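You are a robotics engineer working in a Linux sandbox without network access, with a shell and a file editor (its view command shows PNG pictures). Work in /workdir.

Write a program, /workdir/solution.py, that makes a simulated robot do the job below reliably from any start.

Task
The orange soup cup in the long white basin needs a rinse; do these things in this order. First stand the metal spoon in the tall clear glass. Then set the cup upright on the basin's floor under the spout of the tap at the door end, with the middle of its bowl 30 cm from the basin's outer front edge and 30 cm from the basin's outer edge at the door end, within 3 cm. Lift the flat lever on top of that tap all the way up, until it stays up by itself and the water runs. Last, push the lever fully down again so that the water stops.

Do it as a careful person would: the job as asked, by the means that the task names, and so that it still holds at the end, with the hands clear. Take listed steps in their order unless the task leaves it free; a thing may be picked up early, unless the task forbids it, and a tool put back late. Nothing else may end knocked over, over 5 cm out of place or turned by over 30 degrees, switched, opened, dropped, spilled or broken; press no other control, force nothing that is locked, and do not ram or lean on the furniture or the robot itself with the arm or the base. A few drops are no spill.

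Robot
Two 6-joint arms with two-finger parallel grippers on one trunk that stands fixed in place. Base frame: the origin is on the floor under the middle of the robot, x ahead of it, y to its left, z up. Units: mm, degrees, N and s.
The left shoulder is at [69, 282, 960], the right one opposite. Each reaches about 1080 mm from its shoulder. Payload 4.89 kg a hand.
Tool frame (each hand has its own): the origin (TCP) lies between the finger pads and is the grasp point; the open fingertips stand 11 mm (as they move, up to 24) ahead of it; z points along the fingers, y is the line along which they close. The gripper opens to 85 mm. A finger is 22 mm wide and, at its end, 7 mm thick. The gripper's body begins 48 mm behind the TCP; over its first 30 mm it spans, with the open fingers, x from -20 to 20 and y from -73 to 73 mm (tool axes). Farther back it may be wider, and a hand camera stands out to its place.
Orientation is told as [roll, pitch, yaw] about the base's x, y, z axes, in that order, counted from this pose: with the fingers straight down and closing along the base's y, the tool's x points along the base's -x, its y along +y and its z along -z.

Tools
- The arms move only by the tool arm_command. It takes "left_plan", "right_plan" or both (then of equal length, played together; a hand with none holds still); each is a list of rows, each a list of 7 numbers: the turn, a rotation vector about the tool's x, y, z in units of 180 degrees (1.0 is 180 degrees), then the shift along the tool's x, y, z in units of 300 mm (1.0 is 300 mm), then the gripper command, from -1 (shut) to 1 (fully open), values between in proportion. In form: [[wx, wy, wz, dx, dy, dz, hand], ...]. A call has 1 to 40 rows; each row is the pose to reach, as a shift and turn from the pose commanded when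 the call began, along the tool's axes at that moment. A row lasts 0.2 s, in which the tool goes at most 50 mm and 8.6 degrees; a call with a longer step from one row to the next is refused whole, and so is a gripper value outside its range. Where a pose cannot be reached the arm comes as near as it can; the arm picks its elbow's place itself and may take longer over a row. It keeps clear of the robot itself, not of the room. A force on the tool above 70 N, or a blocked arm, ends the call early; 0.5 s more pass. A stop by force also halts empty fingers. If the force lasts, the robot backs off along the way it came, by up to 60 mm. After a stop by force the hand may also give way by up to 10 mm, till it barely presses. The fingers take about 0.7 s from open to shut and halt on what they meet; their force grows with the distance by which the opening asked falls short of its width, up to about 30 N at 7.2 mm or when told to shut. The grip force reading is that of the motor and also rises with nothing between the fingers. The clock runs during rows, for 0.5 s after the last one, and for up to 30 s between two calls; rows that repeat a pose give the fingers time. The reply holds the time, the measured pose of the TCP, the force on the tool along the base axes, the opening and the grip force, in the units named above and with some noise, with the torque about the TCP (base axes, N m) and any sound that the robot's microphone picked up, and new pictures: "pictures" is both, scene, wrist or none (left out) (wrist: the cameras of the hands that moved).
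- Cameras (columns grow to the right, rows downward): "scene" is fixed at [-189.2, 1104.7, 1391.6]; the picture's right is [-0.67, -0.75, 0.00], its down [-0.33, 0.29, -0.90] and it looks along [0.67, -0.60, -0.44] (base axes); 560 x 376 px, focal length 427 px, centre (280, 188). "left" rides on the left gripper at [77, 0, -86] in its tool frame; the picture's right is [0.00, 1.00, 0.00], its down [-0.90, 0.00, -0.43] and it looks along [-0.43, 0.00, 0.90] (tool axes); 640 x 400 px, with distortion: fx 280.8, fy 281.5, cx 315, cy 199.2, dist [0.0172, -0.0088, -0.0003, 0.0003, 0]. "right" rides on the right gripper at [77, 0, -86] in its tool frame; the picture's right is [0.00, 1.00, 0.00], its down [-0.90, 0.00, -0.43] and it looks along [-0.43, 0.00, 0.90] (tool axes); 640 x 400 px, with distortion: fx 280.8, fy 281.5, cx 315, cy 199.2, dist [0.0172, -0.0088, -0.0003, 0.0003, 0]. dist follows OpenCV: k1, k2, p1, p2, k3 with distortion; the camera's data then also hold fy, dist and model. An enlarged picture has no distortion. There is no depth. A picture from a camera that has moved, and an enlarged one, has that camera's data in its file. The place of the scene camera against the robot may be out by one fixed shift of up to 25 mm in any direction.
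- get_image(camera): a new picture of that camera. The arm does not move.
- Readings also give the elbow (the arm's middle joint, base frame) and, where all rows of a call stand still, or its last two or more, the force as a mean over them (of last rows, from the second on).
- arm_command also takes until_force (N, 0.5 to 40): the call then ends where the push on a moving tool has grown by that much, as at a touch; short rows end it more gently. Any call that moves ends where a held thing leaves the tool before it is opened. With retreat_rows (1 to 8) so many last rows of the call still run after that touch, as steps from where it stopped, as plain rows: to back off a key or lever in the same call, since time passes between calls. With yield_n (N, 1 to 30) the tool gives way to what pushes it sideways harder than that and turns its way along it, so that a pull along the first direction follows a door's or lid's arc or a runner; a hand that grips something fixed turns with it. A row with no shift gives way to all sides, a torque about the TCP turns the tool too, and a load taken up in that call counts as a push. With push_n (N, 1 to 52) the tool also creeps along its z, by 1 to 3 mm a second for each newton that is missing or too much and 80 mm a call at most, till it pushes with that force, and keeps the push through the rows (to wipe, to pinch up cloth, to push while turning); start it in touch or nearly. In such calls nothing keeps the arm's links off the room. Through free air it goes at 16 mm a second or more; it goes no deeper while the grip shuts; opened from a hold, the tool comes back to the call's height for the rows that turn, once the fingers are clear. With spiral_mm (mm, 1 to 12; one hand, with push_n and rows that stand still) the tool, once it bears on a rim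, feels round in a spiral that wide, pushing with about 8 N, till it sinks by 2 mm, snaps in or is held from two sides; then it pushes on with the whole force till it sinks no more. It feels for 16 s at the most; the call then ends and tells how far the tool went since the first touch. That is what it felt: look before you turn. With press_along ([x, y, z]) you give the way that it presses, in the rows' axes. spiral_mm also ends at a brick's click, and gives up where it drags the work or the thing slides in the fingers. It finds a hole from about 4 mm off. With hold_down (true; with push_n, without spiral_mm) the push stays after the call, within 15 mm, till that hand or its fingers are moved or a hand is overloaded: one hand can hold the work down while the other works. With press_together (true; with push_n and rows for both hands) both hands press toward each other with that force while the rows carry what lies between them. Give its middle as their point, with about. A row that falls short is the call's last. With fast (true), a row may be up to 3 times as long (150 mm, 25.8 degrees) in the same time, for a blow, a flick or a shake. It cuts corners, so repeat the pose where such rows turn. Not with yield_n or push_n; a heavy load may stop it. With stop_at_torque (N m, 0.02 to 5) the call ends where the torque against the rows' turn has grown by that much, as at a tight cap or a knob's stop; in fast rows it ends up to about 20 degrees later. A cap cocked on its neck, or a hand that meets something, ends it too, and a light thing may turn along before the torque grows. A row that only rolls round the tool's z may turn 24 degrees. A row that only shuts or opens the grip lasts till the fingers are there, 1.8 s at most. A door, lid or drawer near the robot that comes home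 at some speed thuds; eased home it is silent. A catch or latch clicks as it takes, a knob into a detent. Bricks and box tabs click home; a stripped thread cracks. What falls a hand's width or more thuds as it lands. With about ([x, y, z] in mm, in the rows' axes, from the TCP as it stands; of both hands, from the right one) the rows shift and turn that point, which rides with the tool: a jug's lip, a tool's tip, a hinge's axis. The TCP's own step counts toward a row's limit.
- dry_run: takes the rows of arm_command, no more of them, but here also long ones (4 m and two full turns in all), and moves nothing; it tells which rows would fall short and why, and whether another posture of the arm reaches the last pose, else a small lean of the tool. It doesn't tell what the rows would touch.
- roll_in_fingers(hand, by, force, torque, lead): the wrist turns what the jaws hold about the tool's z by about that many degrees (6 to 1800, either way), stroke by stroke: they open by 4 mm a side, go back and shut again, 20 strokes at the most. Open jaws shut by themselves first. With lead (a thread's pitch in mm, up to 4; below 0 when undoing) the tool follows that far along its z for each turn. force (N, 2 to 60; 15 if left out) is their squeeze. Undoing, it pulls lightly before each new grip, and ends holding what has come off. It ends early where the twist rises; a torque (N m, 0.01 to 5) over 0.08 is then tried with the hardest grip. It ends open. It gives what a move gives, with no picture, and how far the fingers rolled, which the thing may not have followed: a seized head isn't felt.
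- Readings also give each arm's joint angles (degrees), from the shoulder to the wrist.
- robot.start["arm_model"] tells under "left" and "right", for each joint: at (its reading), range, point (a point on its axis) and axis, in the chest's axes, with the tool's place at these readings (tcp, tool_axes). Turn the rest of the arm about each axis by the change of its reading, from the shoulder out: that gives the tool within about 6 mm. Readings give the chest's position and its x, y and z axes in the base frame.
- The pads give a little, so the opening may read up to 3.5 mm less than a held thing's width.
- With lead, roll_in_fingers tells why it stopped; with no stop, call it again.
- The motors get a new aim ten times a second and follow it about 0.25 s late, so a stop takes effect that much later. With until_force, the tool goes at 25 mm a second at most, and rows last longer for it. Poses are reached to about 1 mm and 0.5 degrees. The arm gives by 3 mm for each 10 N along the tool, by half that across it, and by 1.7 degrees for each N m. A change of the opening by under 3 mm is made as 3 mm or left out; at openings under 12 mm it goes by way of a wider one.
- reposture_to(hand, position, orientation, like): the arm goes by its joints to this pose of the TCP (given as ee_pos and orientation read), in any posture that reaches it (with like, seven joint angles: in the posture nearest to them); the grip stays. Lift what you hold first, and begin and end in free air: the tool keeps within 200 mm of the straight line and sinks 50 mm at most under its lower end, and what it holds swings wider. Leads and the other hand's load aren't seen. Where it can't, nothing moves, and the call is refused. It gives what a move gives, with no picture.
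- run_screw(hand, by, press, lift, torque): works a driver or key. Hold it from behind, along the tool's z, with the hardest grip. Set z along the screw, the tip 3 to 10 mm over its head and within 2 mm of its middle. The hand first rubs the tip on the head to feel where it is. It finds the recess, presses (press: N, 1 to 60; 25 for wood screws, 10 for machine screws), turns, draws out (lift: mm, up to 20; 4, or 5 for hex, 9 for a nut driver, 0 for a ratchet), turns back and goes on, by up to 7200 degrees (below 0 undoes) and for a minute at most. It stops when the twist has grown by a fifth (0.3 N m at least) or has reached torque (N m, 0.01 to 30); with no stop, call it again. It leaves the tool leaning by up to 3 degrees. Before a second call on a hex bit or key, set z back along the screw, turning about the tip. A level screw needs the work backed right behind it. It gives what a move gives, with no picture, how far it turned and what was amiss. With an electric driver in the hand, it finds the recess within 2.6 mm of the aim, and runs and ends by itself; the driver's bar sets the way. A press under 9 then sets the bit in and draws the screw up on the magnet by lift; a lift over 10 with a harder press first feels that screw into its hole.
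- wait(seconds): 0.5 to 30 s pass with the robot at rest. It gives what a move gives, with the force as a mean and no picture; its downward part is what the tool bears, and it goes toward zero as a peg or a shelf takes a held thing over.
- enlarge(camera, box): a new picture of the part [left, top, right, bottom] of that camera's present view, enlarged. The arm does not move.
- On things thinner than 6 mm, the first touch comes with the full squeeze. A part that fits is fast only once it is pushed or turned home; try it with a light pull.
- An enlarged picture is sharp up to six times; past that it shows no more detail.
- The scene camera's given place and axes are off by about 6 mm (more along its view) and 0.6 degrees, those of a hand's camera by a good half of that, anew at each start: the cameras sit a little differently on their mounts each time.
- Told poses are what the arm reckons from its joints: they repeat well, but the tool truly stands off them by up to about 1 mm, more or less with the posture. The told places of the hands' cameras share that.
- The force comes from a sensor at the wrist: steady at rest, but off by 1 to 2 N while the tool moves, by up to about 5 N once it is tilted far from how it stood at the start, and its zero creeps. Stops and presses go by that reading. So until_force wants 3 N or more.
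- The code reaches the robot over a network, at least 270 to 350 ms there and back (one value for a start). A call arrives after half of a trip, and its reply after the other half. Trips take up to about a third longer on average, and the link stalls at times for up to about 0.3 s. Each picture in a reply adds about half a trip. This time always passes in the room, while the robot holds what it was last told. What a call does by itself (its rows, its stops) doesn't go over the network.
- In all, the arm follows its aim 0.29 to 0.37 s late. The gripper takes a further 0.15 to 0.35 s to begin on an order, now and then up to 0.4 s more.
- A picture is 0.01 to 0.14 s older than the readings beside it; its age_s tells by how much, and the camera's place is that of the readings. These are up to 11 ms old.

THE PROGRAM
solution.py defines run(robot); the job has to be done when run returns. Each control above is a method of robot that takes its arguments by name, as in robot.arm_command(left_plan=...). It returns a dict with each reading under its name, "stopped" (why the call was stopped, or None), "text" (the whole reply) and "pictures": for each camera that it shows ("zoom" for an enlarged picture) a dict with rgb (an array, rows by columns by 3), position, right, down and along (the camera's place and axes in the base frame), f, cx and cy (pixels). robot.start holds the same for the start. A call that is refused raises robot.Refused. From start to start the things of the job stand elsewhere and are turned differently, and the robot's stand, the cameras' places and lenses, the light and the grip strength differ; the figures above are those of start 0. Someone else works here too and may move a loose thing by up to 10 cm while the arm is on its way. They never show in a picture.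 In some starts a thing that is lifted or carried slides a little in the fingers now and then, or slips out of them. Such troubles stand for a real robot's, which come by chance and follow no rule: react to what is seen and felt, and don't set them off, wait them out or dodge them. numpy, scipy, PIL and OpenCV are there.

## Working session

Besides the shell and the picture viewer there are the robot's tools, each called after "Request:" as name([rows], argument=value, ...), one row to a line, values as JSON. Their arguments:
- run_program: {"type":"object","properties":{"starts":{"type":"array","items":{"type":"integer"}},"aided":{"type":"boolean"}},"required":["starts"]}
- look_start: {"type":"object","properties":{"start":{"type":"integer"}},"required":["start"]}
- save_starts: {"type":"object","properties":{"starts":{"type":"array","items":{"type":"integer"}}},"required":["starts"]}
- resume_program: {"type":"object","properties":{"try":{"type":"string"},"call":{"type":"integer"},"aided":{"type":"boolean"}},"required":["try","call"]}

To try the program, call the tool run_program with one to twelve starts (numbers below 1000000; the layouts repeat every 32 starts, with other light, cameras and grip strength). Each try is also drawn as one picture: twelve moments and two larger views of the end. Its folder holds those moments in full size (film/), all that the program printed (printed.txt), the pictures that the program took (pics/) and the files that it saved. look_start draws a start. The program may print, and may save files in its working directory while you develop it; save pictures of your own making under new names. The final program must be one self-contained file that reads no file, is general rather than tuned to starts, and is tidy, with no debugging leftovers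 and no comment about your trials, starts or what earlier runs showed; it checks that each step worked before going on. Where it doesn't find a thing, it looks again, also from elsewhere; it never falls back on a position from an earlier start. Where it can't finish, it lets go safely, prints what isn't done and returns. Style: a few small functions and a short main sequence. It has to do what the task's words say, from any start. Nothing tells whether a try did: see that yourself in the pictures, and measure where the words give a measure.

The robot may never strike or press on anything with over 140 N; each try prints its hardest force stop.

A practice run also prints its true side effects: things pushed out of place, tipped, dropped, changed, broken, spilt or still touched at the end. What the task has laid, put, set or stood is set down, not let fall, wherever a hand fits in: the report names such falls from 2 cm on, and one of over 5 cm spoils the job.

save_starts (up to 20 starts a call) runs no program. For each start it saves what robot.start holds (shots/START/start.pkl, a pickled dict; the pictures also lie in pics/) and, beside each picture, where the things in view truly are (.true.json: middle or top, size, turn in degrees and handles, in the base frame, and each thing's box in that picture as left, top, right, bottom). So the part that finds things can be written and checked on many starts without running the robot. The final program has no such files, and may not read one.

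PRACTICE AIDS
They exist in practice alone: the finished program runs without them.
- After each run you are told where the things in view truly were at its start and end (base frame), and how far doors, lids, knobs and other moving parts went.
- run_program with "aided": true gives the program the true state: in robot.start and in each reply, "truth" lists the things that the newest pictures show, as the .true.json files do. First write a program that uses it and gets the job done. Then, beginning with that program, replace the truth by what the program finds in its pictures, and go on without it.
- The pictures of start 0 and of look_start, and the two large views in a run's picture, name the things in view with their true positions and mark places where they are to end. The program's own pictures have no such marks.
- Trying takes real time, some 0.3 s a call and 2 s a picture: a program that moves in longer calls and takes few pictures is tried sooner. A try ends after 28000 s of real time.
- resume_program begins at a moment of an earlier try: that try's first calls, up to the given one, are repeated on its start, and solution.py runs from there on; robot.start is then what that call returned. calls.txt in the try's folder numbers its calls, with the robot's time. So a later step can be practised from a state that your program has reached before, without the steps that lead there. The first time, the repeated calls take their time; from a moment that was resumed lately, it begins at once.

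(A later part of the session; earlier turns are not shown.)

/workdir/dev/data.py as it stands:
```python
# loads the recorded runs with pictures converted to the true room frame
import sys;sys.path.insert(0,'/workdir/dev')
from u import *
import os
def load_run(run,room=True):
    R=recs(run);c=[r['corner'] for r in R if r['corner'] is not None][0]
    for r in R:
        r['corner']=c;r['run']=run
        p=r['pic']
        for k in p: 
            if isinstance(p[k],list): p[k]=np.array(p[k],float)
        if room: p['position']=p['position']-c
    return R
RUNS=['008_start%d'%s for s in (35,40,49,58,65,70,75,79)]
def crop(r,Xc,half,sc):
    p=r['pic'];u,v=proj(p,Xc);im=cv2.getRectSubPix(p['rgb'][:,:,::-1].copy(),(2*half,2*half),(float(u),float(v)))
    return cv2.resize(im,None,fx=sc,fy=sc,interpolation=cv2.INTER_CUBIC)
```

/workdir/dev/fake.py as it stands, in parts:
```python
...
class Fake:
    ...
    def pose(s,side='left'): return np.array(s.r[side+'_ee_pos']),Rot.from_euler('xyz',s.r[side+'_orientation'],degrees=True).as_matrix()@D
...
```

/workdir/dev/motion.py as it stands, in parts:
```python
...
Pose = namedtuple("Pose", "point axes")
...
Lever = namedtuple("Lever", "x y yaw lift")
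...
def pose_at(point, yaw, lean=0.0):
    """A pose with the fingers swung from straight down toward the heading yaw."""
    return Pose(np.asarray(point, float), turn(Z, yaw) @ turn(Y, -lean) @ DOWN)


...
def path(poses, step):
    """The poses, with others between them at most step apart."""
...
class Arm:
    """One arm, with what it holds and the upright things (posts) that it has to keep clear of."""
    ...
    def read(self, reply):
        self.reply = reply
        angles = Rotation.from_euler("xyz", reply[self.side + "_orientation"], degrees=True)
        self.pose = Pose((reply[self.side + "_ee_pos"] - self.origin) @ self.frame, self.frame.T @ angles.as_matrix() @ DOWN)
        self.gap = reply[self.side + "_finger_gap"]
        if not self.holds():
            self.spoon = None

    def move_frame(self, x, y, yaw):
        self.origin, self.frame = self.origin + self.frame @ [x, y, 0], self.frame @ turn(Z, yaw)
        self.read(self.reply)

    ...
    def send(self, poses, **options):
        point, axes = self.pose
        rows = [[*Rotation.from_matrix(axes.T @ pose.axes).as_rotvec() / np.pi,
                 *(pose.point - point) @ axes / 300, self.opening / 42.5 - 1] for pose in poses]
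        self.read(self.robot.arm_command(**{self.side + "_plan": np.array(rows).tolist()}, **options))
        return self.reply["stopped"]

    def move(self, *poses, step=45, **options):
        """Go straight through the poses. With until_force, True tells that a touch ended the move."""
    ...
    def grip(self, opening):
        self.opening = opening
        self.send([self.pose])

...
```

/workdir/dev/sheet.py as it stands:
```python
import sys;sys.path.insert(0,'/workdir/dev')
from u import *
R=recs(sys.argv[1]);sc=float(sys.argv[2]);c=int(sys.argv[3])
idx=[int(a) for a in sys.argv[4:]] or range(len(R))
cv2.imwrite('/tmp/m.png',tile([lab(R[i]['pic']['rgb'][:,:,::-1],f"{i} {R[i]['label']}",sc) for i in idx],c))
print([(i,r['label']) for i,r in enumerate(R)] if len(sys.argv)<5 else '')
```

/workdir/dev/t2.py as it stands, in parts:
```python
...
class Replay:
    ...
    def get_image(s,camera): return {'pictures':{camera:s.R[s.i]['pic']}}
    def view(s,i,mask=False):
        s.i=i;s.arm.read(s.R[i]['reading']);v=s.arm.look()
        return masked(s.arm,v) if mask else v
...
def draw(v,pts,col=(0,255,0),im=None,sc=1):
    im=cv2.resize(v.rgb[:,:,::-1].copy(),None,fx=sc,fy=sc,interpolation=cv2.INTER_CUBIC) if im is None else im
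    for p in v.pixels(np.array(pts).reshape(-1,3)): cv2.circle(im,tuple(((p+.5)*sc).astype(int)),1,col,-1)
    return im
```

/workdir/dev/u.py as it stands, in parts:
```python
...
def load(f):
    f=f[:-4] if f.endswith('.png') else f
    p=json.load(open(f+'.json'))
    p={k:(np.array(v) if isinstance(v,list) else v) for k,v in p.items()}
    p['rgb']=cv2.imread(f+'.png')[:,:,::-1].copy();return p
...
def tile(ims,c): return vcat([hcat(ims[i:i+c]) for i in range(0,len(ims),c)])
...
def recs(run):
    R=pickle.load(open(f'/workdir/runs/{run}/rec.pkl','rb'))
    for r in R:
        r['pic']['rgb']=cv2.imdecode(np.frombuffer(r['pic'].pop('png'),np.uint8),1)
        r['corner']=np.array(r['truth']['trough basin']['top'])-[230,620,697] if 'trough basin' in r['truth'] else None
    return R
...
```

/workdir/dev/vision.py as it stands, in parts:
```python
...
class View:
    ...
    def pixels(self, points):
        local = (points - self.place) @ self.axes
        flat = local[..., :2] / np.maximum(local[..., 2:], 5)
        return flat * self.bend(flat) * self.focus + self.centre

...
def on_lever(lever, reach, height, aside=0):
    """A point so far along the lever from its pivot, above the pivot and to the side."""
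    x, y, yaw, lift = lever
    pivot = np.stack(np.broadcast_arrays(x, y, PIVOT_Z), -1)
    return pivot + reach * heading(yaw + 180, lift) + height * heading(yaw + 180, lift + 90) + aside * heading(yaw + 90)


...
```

```bash
cd /workdir && cat > dev/kin.py <<'EOF'
import pickle,numpy as np
from scipy.spatial.transform import Rotation as Rot
from scipy.optimize import least_squares
M=pickle.load(open('/workdir/shots/0/start.pkl','rb'))['arm_model']['left'];D=np.diag([-1.,1,-1])
def fk(q):
    R=np.eye(3);t=np.zeros(3);pts=[]
    for at,p,a,v in zip(M['at'],M['point'],M['axis'],q):
        p=np.array(p);pts.append(R@p+t+[0,0,960]);r=Rot.from_rotvec(np.radians(v-at)*np.array(a)).as_matrix()
        t=t+R@(p-r@p);R=R@r
    return R@M['tcp']+t+[0,0,960],R@np.array(M['tool_axes']).T,np.array(pts)
def ik(p,o,q0=(43,20,0,100,150,140,60)):
    Rg=Rot.from_euler('xyz',o,degrees=True).as_matrix()@D if np.ndim(o)==1 else o
    def f(q):
        a,R,_=fk(q);return np.r_[a-p,200*Rot.from_matrix(R.T@Rg).as_rotvec(),q[2]]
    return least_squares(f,q0).x
def seg(p,a,b):
    s=np.clip((p-a)@(b-a)/((b-a)@(b-a)),0,1);return np.linalg.norm(p-a-s*(b-a)),s
EOF
python - <<'EOF'
exec(open('dev/kin.py').read())
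np.set_printoptions(precision=1,suppress=True,linewidth=200)
C=[('F',(501.5,54.7,986.6),(-7.2,-57.9,39.5)),('F',(493.3,70.5,972.2),(-3.4,-62.6,29.0)),('F',(543.8,21.6,994.3),(-3.9,-57.7,40.0)),('F',(544.1,19.9,972.4),(-3.6,-62.3,29.6)),('F',(556.3,-1.2,987.0),(-6.2,-57.5,42.0)),('F',(497.8,61.1,983.2),(-8.6,-59.4,38.1)),
('ok',(499.8,77.7,996.6),(0.9,-78.2,21.3)),('ok',(551.3,98.8,961.7),(-1.2,-77.9,23.0)),('ok',(491.5,86.5,958.0),(-0.2,-78.1,15.0)),('ok',(528.7,70.4,961.9),(0.5,-78.1,21.4)),('ok',(549.6,28.4,997.5),(0.8,-78.6,21.3)),('ok',(576.7,36.5,1053.9),(0.3,-70.2,29.2)),('ok',(478.8,27.3,1121.8),(-0.6,-75.2,15.7)),('bad',(497,75,957),(0,-78,21.4))]
for n,p,o in C:
    q=ik(np.array(p),o);a,R,P=fk(q);cam=a+R@[84,0,-103]
    print(n,q,'cam-forearm',np.array(seg(cam,P[3],P[4])),'cam-j5',np.array(seg(cam,P[4],P[5])),'wrist',P[5],P[6],'cam',cam)
EOF
```

```text
F [ 46.3  20.9  -0.  113.9 154.3 146.   71.4] cam-forearm [170.8   1. ] cam-j5 [161.3   0.4] wrist [ 260.    16.8 1080.8] [ 398.    -7.5 1061.5] cam [392.  -18.8 969.7]
F [ 46.1  23.6   0.  120.8 176.3 147.3  55.3] cam-forearm [150.8   1. ] cam-j5 [143.2   0.4] wrist [ 239.7   40.2 1030.6] [ 379.    16.8 1037.4] cam [376.7  12.8 944.9]
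F [ 45.7  26.   -0.  102.2 142.  146.7  76.1] cam-forearm [174.2   1. ] cam-j5 [165.1   0.4] wrist [ 309.   -27.5 1099.6] [ 445.7  -48.  1070. ] cam [438.4 -57.7 978.2]
F [ 45.9  30.   -0.  108.9 170.2 147.1  56. ] cam-forearm [151.9   1. ] cam-j5 [144.1   0.4] wrist [ 291.1  -11.2 1032.8] [ 430.5  -34.3 1038.3] cam [427.8 -38.7 945.8]
F [ 46.3  29.2   0.   98.3 141.4 146.6  77.4] cam-forearm [175.6   1. ] cam-j5 [166.4   0.4] wrist [ 320.9  -47.4 1092.2] [ 457.4  -69.5 1062.9] cam [451.1 -80.9 971.2]
F [ 46.2  21.3   0.  117.1 163.3 146.3  65.9] cam-forearm [164.6   1. ] cam-j5 [155.5   0.4] wrist [ 250.5   27.9 1062.9] [ 389.5    3.2 1054.7] cam [385.7  -7.3 962.7]
ok [ 46.9  34.4   0.  119.  213.1 156.2  28. ] cam-forearm [97.2  1. ] cam-j5 [95.9  0.1] wrist [245.8  25.1 959.8] [ 371.    25.1 1025.6] cam [390.5  33.3 935.4]
ok [ 40.6  40.7   0.  116.3 222.2 150.   22.1] cam-forearm [101.8   1. ] cam-j5 [99.4  0.2] wrist [299.6  38.3 921.6] [422.2  47.3 991.4] cam [441.6  54.6 901.2]
ok [ 45.2  39.   -0.  123.8 230.  147.9  19.7] cam-forearm [103.   1.] cam-j5 [100.1   0.2] wrist [235.1  53.6 915.7] [357.   51.  987.2] cam [377.3  56.3 897. ]
ok [ 45.   40.9   0.  115.  217.7 154.2  25.7] cam-forearm [98.2  1. ] cam-j5 [96.6  0.1] wrist [275.4  15.4 923.7] [399.7  18.5 991.1] cam [419.1  26.5 900.9]
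ok [ 46.7  39.8   0.  107.1 207.8 156.   26.8] cam-forearm [95.8  1. ] cam-j5 [94.5  0.1] wrist [296.3 -25.6 957.9] [ 420.5  -24.  1025.5] cam [440.6 -15.6 935.5]
ok [ 44.1  28.3   0.  103.2 169.6 154.5  49. ] cam-forearm [128.6   1. ] cam-j5 [125.4   0.2] wrist [ 321.9  -20.9 1074.3] [ 460.3  -29.3 1102. ] cam [ 467.5  -25.1 1009.8]
ok [ 51.2  17.8  -0.  114.6 189.2 152.3  30.3] cam-forearm [108.5   1. ] cam-j5 [105.9   0.2] wrist [ 218.3    9.2 1100. ] [ 346.1   -8.4 1158. ] cam [ 362.    -4.4 1066.9]
bad [ 47.2  39.8  -0.  119.1 218.6 155.6  28. ] cam-forearm [98.2  1. ] cam-j5 [96.8  0.1] wrist [242.3  25.6 920.9] [367.6  24.3 986.5] cam [386.9  31.9 896.3]
```

```bash
cd /workdir && cat > /tmp/tail.py <<'EOF'

def run(robot):
    arm = Arm(robot, "left")
    arm.move_frame(179.5,-170.7,-0.55)
    def dry(poses):
        point, axes = arm.pose
        rows = [[*Rotation.from_matrix(axes.T @ pose.axes).as_rotvec() / np.pi, *(pose.point - point) @ axes / 300, arm.opening / 42.5 - 1] for pose in poses]
        r=robot.dry_run(left_plan=np.array(rows).tolist());return r
    lever=Lever(470.46,309.93,21.92,-0.72)
    axes = pose_at(Z, lever.yaw, 78).axes
    goal=Pose(on_lever(lever,140,-2)-axes@[-11,0,23.5],axes)
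    r=dry(path([arm.pose,goal],45)[1:]);print({k:v for k,v in r.items()})
    for op in (85,40,0):
        arm.grip(op);print('opening',op)
        print(dry(path([arm.pose,goal],45)[1:])['text'][:150])
        for yaw in (0,15,30,45,60,75):
            print(yaw,dry([pose_at([320,230,990],yaw,l) for l in range(30,91,2)])['text'].split('(')[1:2])
    print(dry([pose_at([320,230,990],0,10)]))
EOF
cat dev/motion.py dev/vision.py dev/steps.py /tmp/tail.py > solution.py
```

```text
(no output)
```

Request:
resume_program(try="009_start75", call=60)

```text
start 75: the program ran to its end; ended at 124 s after 26 calls; force stops 0; side effects: none; picture: runs/013_start75/film.png
truly, at the start (base frame, mm): spoon middle [488.0, 1.0, 755.0], turned 71.0 degrees; tall glass middle [636.0, 50.0, 873.0], turned 150.0 degrees; soup cup middle [489.0, 9.0, 736.0], turned -108.0 degrees; trough basin top [410.0, 450.0, 697.0], turned 180.0 degrees; right basin tap lever middle [622.0, 128.0, 976.0], turned to -0.0 degrees (shut 0.0, open 28.0); wet wipes pack middle [623.0, 365.0, 1263.0], turned -90.0 degrees; mild shampoo pump middle [638.0, 364.0, 1019.0], slid to -0.0 (shut 0.0, open 14.0); toothbrush cup middle [622.0, -88.0, 1287.0], turned -172.0 degrees; cream tin middle [622.0, 45.0, 1237.0], turned 180.0 degrees; cream tin lid middle [622.0, 45.0, 1249.0], turned 180.0 degrees; hand soap pump middle [637.0, 497.0, 974.0], slid to -0.0 (shut 0.0, open 14.0); right basin tap temperature knob middle [640.0, 135.0, 951.0], turned to -22.0 degrees (shut -50.0, open 50.0); door handle middle [524.0, -359.0, 1061.0], turned to -0.0 degrees (shut 0.0, open 35.0); mild shampoo bottle middle [642.0, 362.0, 885.0], turned -88.0 degrees; hand soap bottle middle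 [642.0, 495.0, 862.0], turned -85.0 degrees
truly, at the end (base frame, mm): spoon middle [638.0, 54.0, 873.0], turned 45.0 degrees; tall glass middle [636.0, 50.0, 873.0], turned 150.0 degrees; soup cup middle [477.0, 116.0, 734.0], turned -101.0 degrees; trough basin top [410.0, 450.0, 697.0], turned 180.0 degrees; right basin tap lever middle [622.0, 128.0, 976.0], turned to -0.0 degrees (shut 0.0, open 28.0); right basin tap temperature knob middle [640.0, 135.0, 951.0], turned to -22.0 degrees (shut -50.0, open 50.0); cream tin middle [622.0, 45.0, 1237.0], turned 180.0 degrees; cream tin lid middle [622.0, 45.0, 1249.0], turned 180.0 degrees; door handle middle [524.0, -359.0, 1061.0], turned to -0.0 degrees (shut 0.0, open 35.0); toothbrush cup middle [622.0, -88.0, 1287.0], turned -172.0 degrees; mild shampoo pump middle [638.0, 364.0, 1019.0], slid to -0.0 (shut 0.0, open 14.0); mild shampoo bottle middle [642.0, 362.0, 885.0], turned -88.0 degrees; wet wipes pack middle [623.0, 365.0, 1263.0], turned -90.0 degrees; bathroom door middle [543.0, -619.0, 1007.0], turned to 85.6 degrees (shut 0.0, open 88.0)
truly, parts that move: right basin tap lever turns from 0 (shut) to 28 (open) degrees: -0 at the start, -0 to -0 on the way, -0 at the end; mild shampoo pump slides from 0 (shut) to 14 (open) mm: -0 at the start, -0 to -0 on the way, -0 at the end; hand soap pump slides from 0 (shut) to 14 (open) mm: -0 at the start, -0 to -0 on the way, -0 at the end; right basin tap temperature knob turns from -50 (shut) to 50 (open) degrees: -22 at the start, -22 to -22 on the way, -22 at the end; door handle turns from 0 (shut) to 35 (open) degrees: -0 at the start, -0 to -0 on the way, -0 at the end; bathroom door turns from 0 (shut) to 88 (open) degrees: 85.6 at the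 start, 85.6 to 85.6 on the way, 85.6 at the end
{'stopped': None, 'text': "left hand would fall short: row 6, 7, 8, 9, 10 (row 6: the arm would meet the robot's body; short by 5.0 mm and 3.0 degrees; no clear posture reaches the last pose from here; it does with the tool turned by [-3.0, -1.0, -15.0] degrees about the base axes)", 'left hand would fall short': "row 6, 7, 8, 9, 10 (row 6: the arm would meet the robot's body; short by 5.0 mm and 3.0 degrees; no clear posture reaches the last pose from here; it does with the tool turned by [-3.0, -1.0, -15.0] degrees about the base axes)", 'pictures': {}}
opening 85
left hand would fall short: row 6, 7, 8, 9, 10 (row 6: the arm would meet the robot's body; short by 5.0 mm and 3.0 degrees; no clear posture reaches 
0 []
15 ["row 30: the arm would meet the robot's body; short by 0.0 mm and 4.0 degrees; no clear posture reaches the last pose from here; it does with the tool turned by [0.0, 0.0, -15.0] degrees about the base axes)"]
30 ["row 17: the arm would meet the robot's body; short by 0.0 mm and 3.0 degrees; no clear posture reaches the last pose from here; it does with the tool turned by [-5.0, 9.0, -11.0] degrees about the base axes)"]
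45 ["row 20: the arm would meet the robot's body; short by 0.0 mm and 5.0 degrees; no clear posture reaches the last pose from here; it does with the tool turned by [-7.0, 8.0, 11.0] degrees about the base axes)"]
60 []
75 []
opening 40
every row is in reach
0 []
15 []
30 ["row 22: the arm would meet the robot's body; short by 0.0 mm and 4.0 degrees; no clear posture reaches the last pose from here; it does with the tool turned by [0.0, 0.0, -15.0] degrees about the base axes)"]
45 ["row 23: the arm would meet the robot's body; short by 0.0 mm and 4.0 degrees; no clear posture reaches the last pose from here; it does with the tool turned by [-7.0, 8.0, 11.0] degrees about the base axes)"]
60 []
75 []
opening 0
every row is in reach
0 []
15 []
30 ["row 30: the arm would meet the robot's body; short by 0.0 mm and 3.0 degrees; no clear posture reaches the last pose from here; it does with the tool turned by [0.0, 0.0, -15.0] degrees about the base axes)"]
45 ['row 28: joint 5 at its end ']
60 []
75 []
{'stopped': None, 'text': 'every row is in reach', 'every row is in reach': '', 'pictures': {}}
```

```bash
cd /workdir && ls runs/006_start8 runs/007_start21; for r in 006_start8 007_start21; do tail -12 runs/$r/log.txt | cut -c1-160; done; python - <<'EOF'
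import sys;sys.path.insert(0,'dev')
from data import *
for run in ['006_start0','006_start8','007_start21','007_start3']+RUNS:
    try:
        R=recs(run);print(run,[r['truth']['right basin tap lever']['now'] for r in R[-6:]],R[-1]['truth']['tall glass']['centre'],R[-1]['truth']['spoon']['centre'],R[-1]['truth']['spoon']['foot_top_z'])
    except Exception as e: print(run,e)
EOF
python dev/sheet.py 009_start40 1 2 32 33 34 36
```

```text
runs/006_start8:
calls.txt
film.png
log.txt
printed.txt
solution.py

runs/007_start21:
calls.txt
film
film.png
log.txt
pics
printed.txt
rec.pkl
solution.py
   TRUE right basin tap lever {'centre': [622.0, 128.0, 976.0], 'handles': [[574.0, 111.0, 979.0]], 'now': -0.0}
   TRUE soup cup {'centre': [477.0, 117.0, 734.0], 'yaw': -103.0, 'tilt': 1, 'foot_top_z': [697.0, 772.0]}
-28.8, 22.1]
right_wrist_force: [2.3, 2.4, -0.2]
right_wrist_torque: [-0.27, 0.27, -0.06]
right_finger_gap: 0.0
right_grip_force: 26.2
right_joint angles: [42.3, 11.8, 0.0, 112.0, 150.9, 99.9, 17.9]
right_elbow: [120.1, -356.0, 1376.0]
right joints allow a turn about the tool's z of: [150.0, -190.0]
chest position: [-0.1, -0.2, 960.0]
chest axes: [[1.0, 0.0, 0.0], [0.0, 1.0, 0.0], [0.0, 0.0, 1.0]]
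  . arm 119.6 [540.4, 73.9, 1039.6] [0.0, -29.9, 22.2] F [1.0, -0.3, 0.8] gap 85.2 elb 114.1 -66.8  
  # pic 30 lever1
  . arm 122.5 [549.5, -0.0, 1010.1] [0.0, -49.9, 45.0] F [1.2, 0.5, 2.0] gap 85.2 elb 190.0 -66.8  
  # pic 31 lever1
  # pic 32 water
  . arm 126.1 [637.5, 113.7, 1055.3] [-0.2, -50.0, 22.0] F [1.4, 0.1, 2.2] gap 0.0 elb 169.0 -66.8  
  . arm 131.4 [614.3, 104.3, 1006.6] [-0.6, -50.5, 22.4] F [2.7, 0.1, 3.9] gap 0.0 elb 183.1 -66.8 stopped in row 20 (left hand): the force on the tool changed 
  . arm 132.7 [615.2, 104.3, 1036.2] [0.2, -49.6, 21.7] F [2.0, 0.4, 1.4] gap 0.0 elb 165.9 -66.8  
  . arm 134.2 [539.7, 73.3, 1040.4] [0.1, -29.9, 22.3] F [1.8, 0.4, 1.1] gap 84.8 elb 114.1 -66.8  
  # pic 33 lever2
  . arm 136.9 [549.7, 0.2, 1009.2] [0.3, -50.1, 44.6] F [1.1, -0.1, 2.1] gap 84.8 elb 191.0 -66.8  
  # pic 34 lever2
006_start0 [Errno 2] No such file or directory: '/workdir/runs/006_start0/rec.pkl'
006_start8 [Errno 2] No such file or directory: '/workdir/runs/006_start8/rec.pkl'
007_start21 [28.0, 28.0, 28.0, 28.0, -0.0, -0.0] [700.0, 52.0, 873.0] [697.0, 54.0, 873.0] [794.0, 951.0]
007_start3 [-0.0, -0.0, -0.0, -0.0, -0.0, -0.0] [712.0, -181.0, 873.0] [588.0, -229.0, 940.0] [861.0, 1019.0]
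008_start35 [-0.0, -0.0, 28.0, 28.0, -0.0, -0.0] [712.0, -181.0, 873.0] [698.0, -179.0, 872.0] [794.0, 949.0]
008_start40 [-0.0, -0.0, 28.0, 28.0, 3.2, 3.2] [635.0, 69.0, 873.0] [637.0, 74.0, 873.0] [794.0, 952.0]
008_start49 [-0.0, -0.0, 28.0, 28.0, -0.0, -0.0] [678.0, -185.0, 873.0] [684.0, -185.0, 873.0] [794.0, 951.0]
008_start58 [-0.0, -0.0, 28.0, 28.0, -0.0, -0.0] [626.0, -50.0, 873.0] [630.0, -50.0, 873.0] [794.0, 951.0]
008_start65 [-0.0, -0.0, -0.0, -0.0, -0.0, -0.0] [651.0, -5.0, 873.0] [501.0, 52.0, 754.0] [706.0, 803.0]
008_start70 [-0.0, -0.0, 28.0, 28.0, -0.0, -0.0] [682.0, -51.0, 873.0] [686.0, -49.0, 873.0] [794.0, 951.0]
008_start75 [-0.0, -0.0, 28.0, 28.0, -0.0, -0.0] [636.0, 50.0, 873.0] [442.0, -92.0, 706.0] [702.0, 709.0]
008_start79 [-0.0, -0.0, 28.0, 28.0, -0.0, -0.0] [650.0, -123.0, 873.0] [662.0, -121.0, 871.0] [794.0, 948.0]
```

View /tmp/m.png

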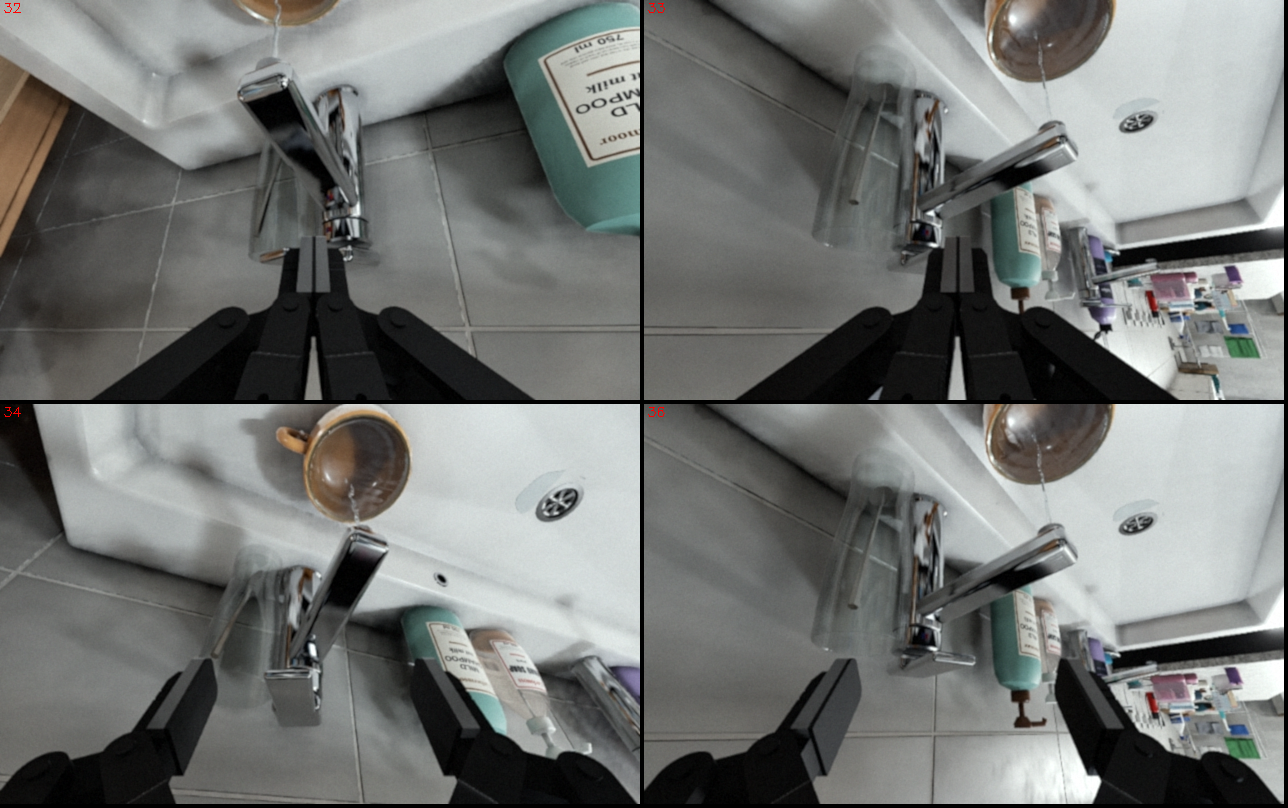

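```bash
cd /workdir && grep -n "lever\|stopped\|ee_pos\|wrist_force\|orientation" runs/006_start8/log.txt | tail -48 | cut -c1-190; cat runs/006_start8/printed.txt | head; ls runs/009_start40/film
```

```text
27:right t 36.4 aim [626.7  65.1 964.7] err [ 0.2 -0.4 -0. ] rot 0.37 f [1.9 3.1 1.6] gap 6.7 q [31.7, 29.3, 0.0, 103.4, 177.6, 94.7, 5.1] stopped in row 4 (right hand): the force on the too
48:right t 57.4 aim [424.  130.8 764.2] err [ 0.4 -0.   3.9] rot 0.1 f [-0.3  0.9 -1.5] gap 7.9 q [37.5, 38.0, 0.0, 110.6, 164.6, 70.4, -49.7] stopped in row 7 (right hand): the force on the
57:   TRUE right basin tap lever {'centre': [622.0, 128.0, 976.0], 'handles': [[574.0, 111.0, 980.0]], 'now': 0.4}
60:   TRUE right basin tap lever {'centre': [622.0, 128.0, 977.0], 'handles': [[575.0, 111.0, 983.0]], 'now': 2.6}
63:   TRUE right basin tap lever {'centre': [623.0, 128.0, 978.0], 'handles': [[575.0, 111.0, 984.0]], 'now': 3.6}
66:   TRUE right basin tap lever {'centre': [623.0, 129.0, 979.0], 'handles': [[576.0, 112.0, 987.0]], 'now': 5.5}
69:   TRUE right basin tap lever {'centre': [624.0, 129.0, 981.0], 'handles': [[577.0, 112.0, 991.0]], 'now': 8.8}
72:   TRUE right basin tap lever {'centre': [625.0, 129.0, 983.0], 'handles': [[579.0, 113.0, 998.0]], 'now': 13.9}
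75:   TRUE right basin tap lever {'centre': [627.0, 130.0, 986.0], 'handles': [[583.0, 114.0, 1006.0]], 'now': 19.8}
78:   TRUE right basin tap lever {'centre': [628.0, 130.0, 988.0], 'handles': [[586.0, 115.0, 1011.0]], 'now': 24.1}
81:   TRUE right basin tap lever {'centre': [629.0, 131.0, 989.0], 'handles': [[587.0, 115.0, 1014.0]], 'now': 26.1}
84:   TRUE right basin tap lever {'centre': [629.0, 131.0, 989.0], 'handles': [[588.0, 116.0, 1016.0]], 'now': 27.8}
87:   TRUE right basin tap lever {'centre': [629.0, 131.0, 989.0], 'handles': [[589.0, 116.0, 1016.0]], 'now': 28.0}
90:   TRUE right basin tap lever {'centre': [629.0, 131.0, 989.0], 'handles': [[589.0, 116.0, 1016.0]], 'now': 28.0}
93:   TRUE right basin tap lever {'centre': [629.0, 131.0, 989.0], 'handles': [[589.0, 116.0, 1016.0]], 'now': 28.0}
95:right_wrist_force: [3.7, 4.4, 1.5]
105:   TRUE right basin tap lever {'centre': [629.0, 131.0, 989.0], 'handles': [[589.0, 116.0, 1016.0]], 'now': 28.0}
107:right_wrist_force: [0.8, 2.3, 0.0]
118:   TRUE right basin tap lever {'centre': [629.0, 131.0, 989.0], 'handles': [[589.0, 116.0, 1016.0]], 'now': 27.9}
121:   TRUE right basin tap lever {'centre': [628.0, 130.0, 988.0], 'handles': [[587.0, 115.0, 1013.0]], 'now': 25.4}
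124:   TRUE right basin tap lever {'centre': [627.0, 130.0, 986.0], 'handles': [[583.0, 114.0, 1007.0]], 'now': 20.8}
127:   TRUE right basin tap lever {'centre': [625.0, 129.0, 983.0], 'handles': [[579.0, 112.0, 997.0]], 'now': 13.2}
130:   TRUE right basin tap lever {'centre': [623.0, 128.0, 979.0], 'handles': [[576.0, 111.0, 987.0]], 'now': 5.3}
133:   TRUE right basin tap lever {'centre': [622.0, 128.0, 977.0], 'handles': [[575.0, 111.0, 981.0]], 'now': 1.4}
136:   TRUE right basin tap lever {'centre': [622.0, 128.0, 976.0], 'handles': [[574.0, 111.0, 979.0]], 'now': -0.0}
139:   TRUE right basin tap lever {'centre': [622.0, 128.0, 976.0], 'handles': [[574.0, 111.0, 979.0]], 'now': -0.0}
142:   TRUE right basin tap lever {'centre': [622.0, 128.0, 976.0], 'handles': [[574.0, 111.0, 979.0]], 'now': -0.0}
145:   TRUE right basin tap lever {'centre': [622.0, 128.0, 976.0], 'handles': [[574.0, 111.0, 979.0]], 'now': -0.0}
148:right_wrist_force: [2.3, 2.4, -0.2]
00_0s.png
01_19s.png
02_36s.png
03_51s.png
04_72s.png
05_92s.png
06_113s.png
07_137s.png
08_162s.png
09_184s.png
10_220s.png
11_254s.png
```

```bash
cd /workdir && grep -n "19[0-9]\.[0-9] s\|20[0-9]\.[0-9] s" runs/009_start40/calls.txt; cat > /tmp/tail.py <<'EOF'

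def run(robot):
    robot.start={**robot.start,'pictures':robot.get_image(camera='left')['pictures']}
    r=robot.wait(seconds=0.5);robot.start={**r,'pictures':robot.start['pictures']}
    arm = Arm(robot, "left")
    arm.move_frame(180,-170,0)
    arm.opening=0
    lever=Lever(470,311,23,0)
    axes = pose_at(Z, lever.yaw, 50).axes
    def at(lift,reach=88): return Pose(on_lever(lever._replace(lift=lift),reach,16)-axes@[11,0,23.5],axes)
    arm.move(at(36),step=10);arm.move(at(20),at(10),step=3)
    for lift in (6,4,2,0,-2,-4,-6,-8,-10,-12):
        arm.send([at(lift)]*2)
        F=robot.wait(seconds=0.5)
        t=[t for t in robot.get_image(camera='scene')['truth'] if t['name']=='right basin tap lever']
        print(lift,arm.pose.point.round(1),F['left_wrist_force'],t and t[0]['now'],arm.reply['stopped'],[l for l in arm.reply['text'].split('\n') if 'sound' in l or 'heard' in l])
        if F['left_wrist_force'][2]>52: break
    robot.enlarge(camera='scene',box=[290,90,390,160])
    arm.send([at(10)]*2);print([t['now'] for t in robot.get_image(camera='scene')['truth'] if t['name']=='right basin tap lever'])
EOF
cat dev/motion.py dev/vision.py dev/steps.py /tmp/tail.py > solution.py
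```

```text
94:94 192.7 s arm_command
95:95 193.1 s get_image
96:96 196.4 s arm_command
97:97 198.2 s arm_command
98:98 204.5 s arm_command
99:99 207.4 s arm_command
100:100 209.2 s arm_command
```

Request:
resume_program(try="009_start40", call=97, aided=true)

```text
start 40: the program ran to its end; ended at 228 s after 25 calls; force stops 0; side effects: tap right lever is still touched; picture: runs/014_start40/film.png
truly, at the start (base frame, mm): spoon middle [488.0, 1.0, 755.0], turned 71.0 degrees; tall glass middle [635.0, 69.0, 873.0], turned 179.0 degrees; soup cup middle [489.0, 9.0, 736.0], turned -108.0 degrees; trough basin top [410.0, 450.0, 697.0], turned -180.0 degrees; right basin tap lever middle [622.0, 128.0, 976.0], turned to -0.0 degrees (shut 0.0, open 28.0); wet wipes pack middle [623.0, 365.0, 1263.0], turned -90.0 degrees; toothbrush cup middle [622.0, -88.0, 1287.0], turned -172.0 degrees; toothbrush middle [634.0, -86.0, 1331.0], turned 50.0 degrees; mild shampoo pump middle [638.0, 364.0, 1019.0], slid to -0.0 (shut 0.0, open 14.0); toothbrush middle [644.0, -75.0, 1330.0], turned 9.0 degrees; door handle middle [524.0, -359.0, 1061.0], turned to -0.0 degrees (shut 0.0, open 35.0); cream tin middle [622.0, 45.0, 1237.0], turned 180.0 degrees; cream tin lid middle [622.0, 45.0, 1249.0], turned 180.0 degrees; hand soap pump middle [637.0, 497.0, 974.0], slid to -0.0 (shut 0.0, open 14.0); right basin tap temperature knob middle [640.0, 135.0, 951.0], turned to -22.0 degrees (shut -50.0, open 50.0); mild shampoo bottle middle [642.0, 362.0, 885.0], turned -88.0 degrees
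truly, at the end (base frame, mm): spoon middle [626.0, 59.0, 872.0], turned 49.0 degrees; tall glass middle [635.0, 69.0, 873.0], turned 180.0 degrees; soup cup middle [480.0, 122.0, 734.0], turned -90.0 degrees; trough basin top [410.0, 450.0, 697.0], turned -180.0 degrees; right basin tap lever middle [623.0, 128.0, 977.0], turned to 2.7 degrees (shut 0.0, open 28.0); right basin tap temperature knob middle [640.0, 135.0, 951.0], turned to -23.4 degrees (shut -50.0, open 50.0); cream tin middle [622.0, 45.0, 1237.0], turned 180.0 degrees; cream tin lid middle [622.0, 45.0, 1249.0], turned 180.0 degrees; door handle middle [524.0, -359.0, 1061.0], turned to -0.0 degrees (shut 0.0, open 35.0); mild shampoo pump middle [638.0, 364.0, 1019.0], slid to -0.0 (shut 0.0, open 14.0); mild shampoo bottle middle [642.0, 362.0, 885.0], turned -88.0 degrees; toothbrush cup middle [622.0, -88.0, 1287.0], turned -172.0 degrees; toothbrush middle [634.0, -86.0, 1331.0], turned 50.0 degrees; toothbrush middle [644.0, -75.0, 1330.0], turned 9.0 degrees; wet wipes pack middle [623.0, 365.0, 1263.0], turned -90.0 degrees; hand soap pump middle [637.0, 497.0, 974.0], slid to -0.0 (shut 0.0, open 14.0)
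truly, parts that move: right basin tap lever turns from 0 (shut) to 28 (open) degrees: -0 at the start, -0 to 28 on the way, 2.7 at the end; mild shampoo pump slides from 0 (shut) to 14 (open) mm: -0 at the start, -0 to -0 on the way, -0 at the end; door handle turns from 0 (shut) to 35 (open) degrees: -0 at the start, -0 to -0 on the way, -0 at the end; hand soap pump slides from 0 (shut) to 14 (open) mm: -0 at the start, -0 to -0 on the way, -0 at the end; right basin tap temperature knob turns from -50 (shut) to 50 (open) degrees: -22 at the start, -24 to -21.9 on the way, -23.4 at the end; bathroom door turns from 0 (shut) to 88 (open) degrees: 85.6 at the start, 85.6 to 85.6 on the way, 85.6 at the end; vanity upper right drawer slides from 0 (shut) to 370 (open) mm: 0 at the start, 0 to 0 on the way, 0 at the end
6 [ 380.8  273.3 1015.8] [-1.0, -0.4, 2.9] 5.9 None []
4 [ 380.6  272.3 1012.5] [-0.4, -0.7, 2.6] 3.4 None []
2 [ 379.9  273.2 1011.7] [3.2, -0.2, 7.9] 3.2 None []
0 [ 379.8  272.8 1011.3] [3.1, 2.4, 16.0] 3.0 None []
-2 [ 379.4  272.5 1010.5] [9.0, 4.7, 33.5] 2.7 None []
-4 [ 379.2  272.7 1010. ] [16.3, 7.5, 54.9] 2.4 None []
[2.7]
```

```bash
cd /workdir; ls runs/014_start40/pics | tail -8; grep -n "knob" runs/006_start8/log.txt | tail -3 | cut -c1-200; python - <<'EOF'
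import sys;sys.path.insert(0,'dev')
from data import *
for run in ['007_start21','008_start40','008_start58','008_start75','009_start40']:
    R=recs(run);print(run,[(r['truth']['right basin tap lever']['now'],r['truth']['right basin tap temperature knob']['now'],r['truth']['tall glass']['yaw'],r['truth']['tall glass']['centre'][:2]) for r in R[-8:]])
r=R[-1]
print(r['truth']['right basin tap lever'],r['truth']['tall glass'],r['truth']['spoon'])
R=load_run('009_start40')
cv2.imwrite('/tmp/m.png',tile([crop(R[i],[445,280,965],50,6) for i in (23,24,35,36)],2))
EOF
```

```text
144_scene.json
144_scene.png
147_scene.json
147_scene.png
148_zoom.json
148_zoom.png
150_scene.json
150_scene.png
137:   TRUE right basin tap temperature knob {'centre': [640.0, 135.0, 951.0], 'handles': [[640.0, 135.0, 952.0]], 'now': -20.1}
140:   TRUE right basin tap temperature knob {'centre': [640.0, 135.0, 951.0], 'handles': [[640.0, 135.0, 952.0]], 'now': -19.6}
143:   TRUE right basin tap temperature knob {'centre': [640.0, 135.0, 951.0], 'handles': [[640.0, 135.0, 952.0]], 'now': -19.9}
007_start21 [(-0.0, -22.0, 68.0, [700.0, 52.0]), (28.0, -22.1, 68.0, [700.0, 52.0]), (28.0, -22.1, 68.0, [700.0, 52.0]), (28.0, -22.1, 68.0, [700.0, 52.0]), (28.0, -22.1, 68.0, [700.0, 52.0]), (28.0, -22.1, 68.0, [700.0, 52.0]), (-0.0, -22.4, 68.0, [700.0, 52.0]), (-0.0, -22.4, 68.0, [700.0, 52.0])]
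008_start40 [(-0.0, -22.0, 179.0, [635.0, 69.0]), (-0.0, -22.0, 179.0, [635.0, 69.0]), (-0.0, -22.0, 179.0, [635.0, 69.0]), (-0.0, -22.0, 179.0, [635.0, 69.0]), (28.0, -22.2, 179.0, [635.0, 69.0]), (28.0, -22.2, 179.0, [635.0, 69.0]), (3.2, -22.1, 179.0, [635.0, 69.0]), (3.2, -22.1, 179.0, [635.0, 69.0])]
008_start58 [(-0.0, -22.0, 120.0, [626.0, -50.0]), (-0.0, -22.0, 120.0, [626.0, -50.0]), (-0.0, -22.0, 120.0, [626.0, -50.0]), (-0.0, -22.0, 120.0, [626.0, -50.0]), (28.0, -22.1, 120.0, [626.0, -50.0]), (28.0, -22.1, 120.0, [626.0, -50.0]), (-0.0, -22.3, 120.0, [626.0, -50.0]), (-0.0, -22.3, 120.0, [626.0, -50.0])]
008_start75 [(-0.0, -22.0, 150.0, [636.0, 50.0]), (-0.0, -22.0, 150.0, [636.0, 50.0]), (-0.0, -22.0, 150.0, [636.0, 50.0]), (-0.0, -22.0, 150.0, [636.0, 50.0]), (28.0, -22.0, 150.0, [636.0, 50.0]), (28.0, -22.0, 150.0, [636.0, 50.0]), (-0.0, -22.2, 150.0, [636.0, 50.0]), (-0.0, -22.2, 150.0, [636.0, 50.0])]
009_start40 [(28.0, -23.2, 179.0, [635.0, 69.0]), (28.0, -23.2, 179.0, [635.0, 69.0]), (28.0, -23.2, 179.0, [635.0, 69.0]), (3.4, -24.1, 179.0, [635.0, 69.0]), (3.4, -24.1, 179.0, [635.0, 69.0]), (3.4, -24.1, 179.0, [635.0, 69.0]), (3.4, -24.1, 179.0, [635.0, 69.0]), (3.4, -24.1, 179.0, [635.0, 69.0])]
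{'name': 'right basin tap lever', 'centre': [623.0, 127.0, 978.0], 'handles': [[577.0, 107.0, 984.0]], 'moves': 'turns', 'axis': [-0.41, 0.91, 0.0], 'pivot': [651.0, 140.0, 967.0], 'now': 3.4, 'shut_open': [0.0, 28.0]} {'name': 'tall glass', 'centre': [635.0, 69.0, 873.0], 'size': [76.0, 74.0, 190.0], 'yaw': 179.0, 'tilt': 0, 'foot_top_z': [778.0, 968.0]} {'name': 'spoon', 'centre': [626.0, 59.0, 872.0], 'size': [158.0, 22.0, 6.0], 'yaw': 50.0, 'tilt': 102, 'foot_top_z': [794.0, 949.0]}
```

View /tmp/m.png

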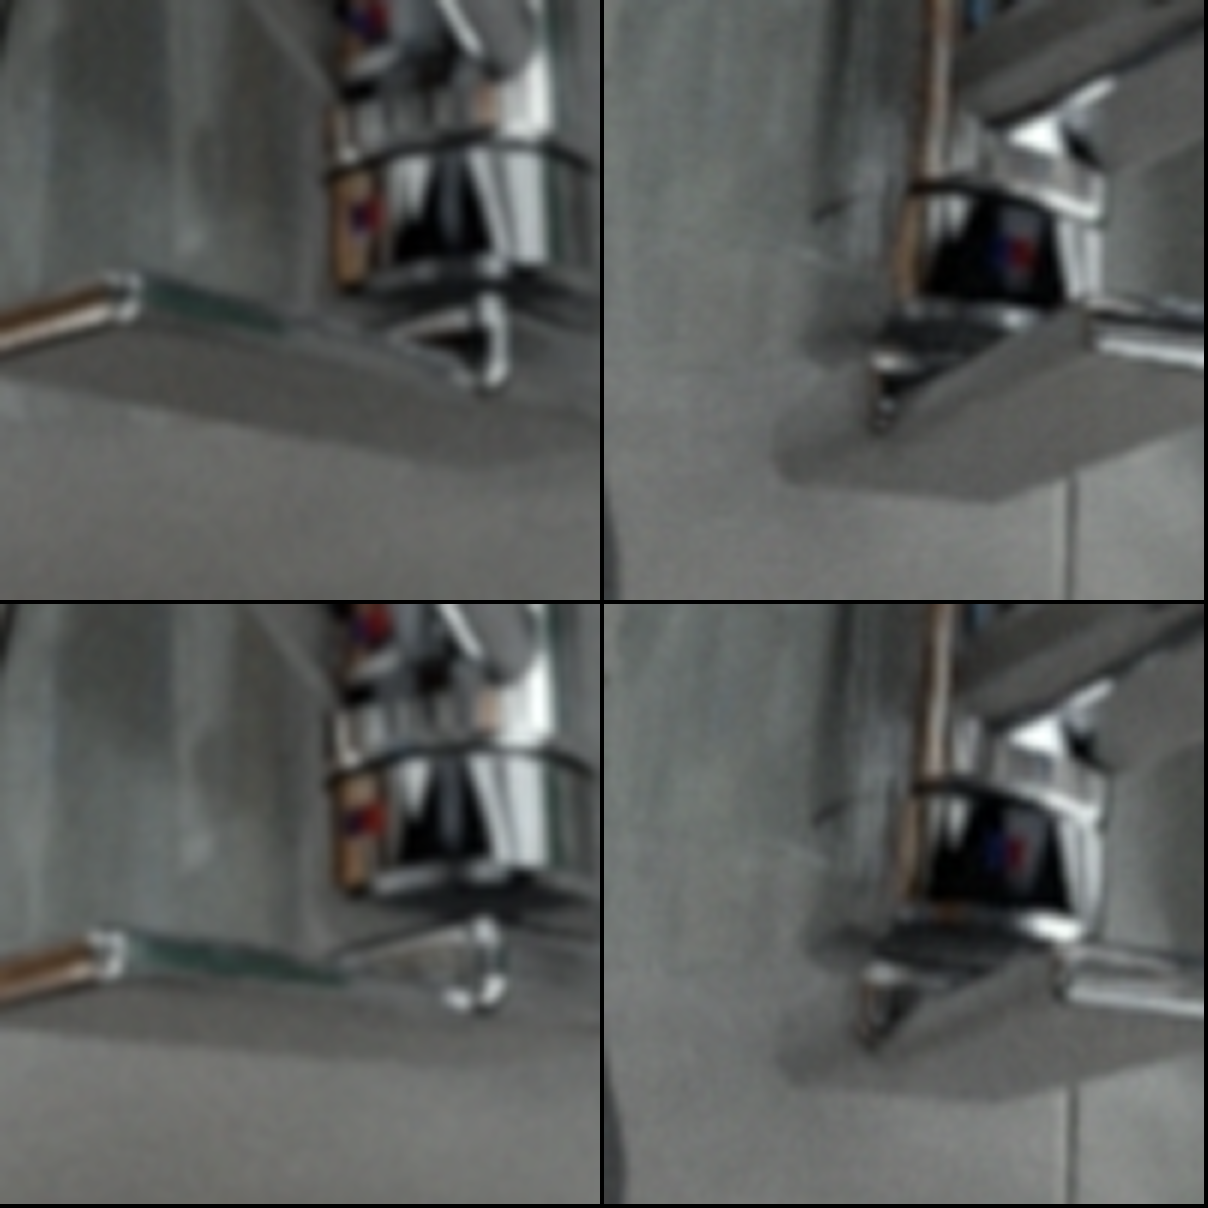

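```bash
cd /workdir && python - <<'EOF'
exec(open('dev/t2.py').read())
def marks(l):
    P=[on_lever(l,r,h,w) for r in range(-10,98,6) for h in (16,) for w in(-17,17)]+[on_lever(l,97,h,w) for h in(10,16) for w in range(-17,18,6)]
    P+=[on_lever(l,r,h,w) for r in(35,) for h in(0,9) for w in(-23,23)]
    return np.array(P)
def cr(v,l,sc=4,half=70):
    im=draw(v,marks(l),sc=sc);u,w=(v.pixels(on_lever(l,50,10))*sc).astype(int)
    return cv2.getRectSubPix(im,(2*half*sc,int(1.4*half*sc)),(float(u),float(w)))
ims=[]
for s,ii in (40,(27,28,29,34)),(75,(19,20,29)),(49,(19,20)):
    r=Replay(f'009_start{s}')
    for i in ii: ims.append(lab(cr(r.view(i),r.lever(i),3,80),f'{s} {i}'))
cv2.imwrite('/tmp/m.png',tile(ims,3))
EOF
```

```text
(no output)
```

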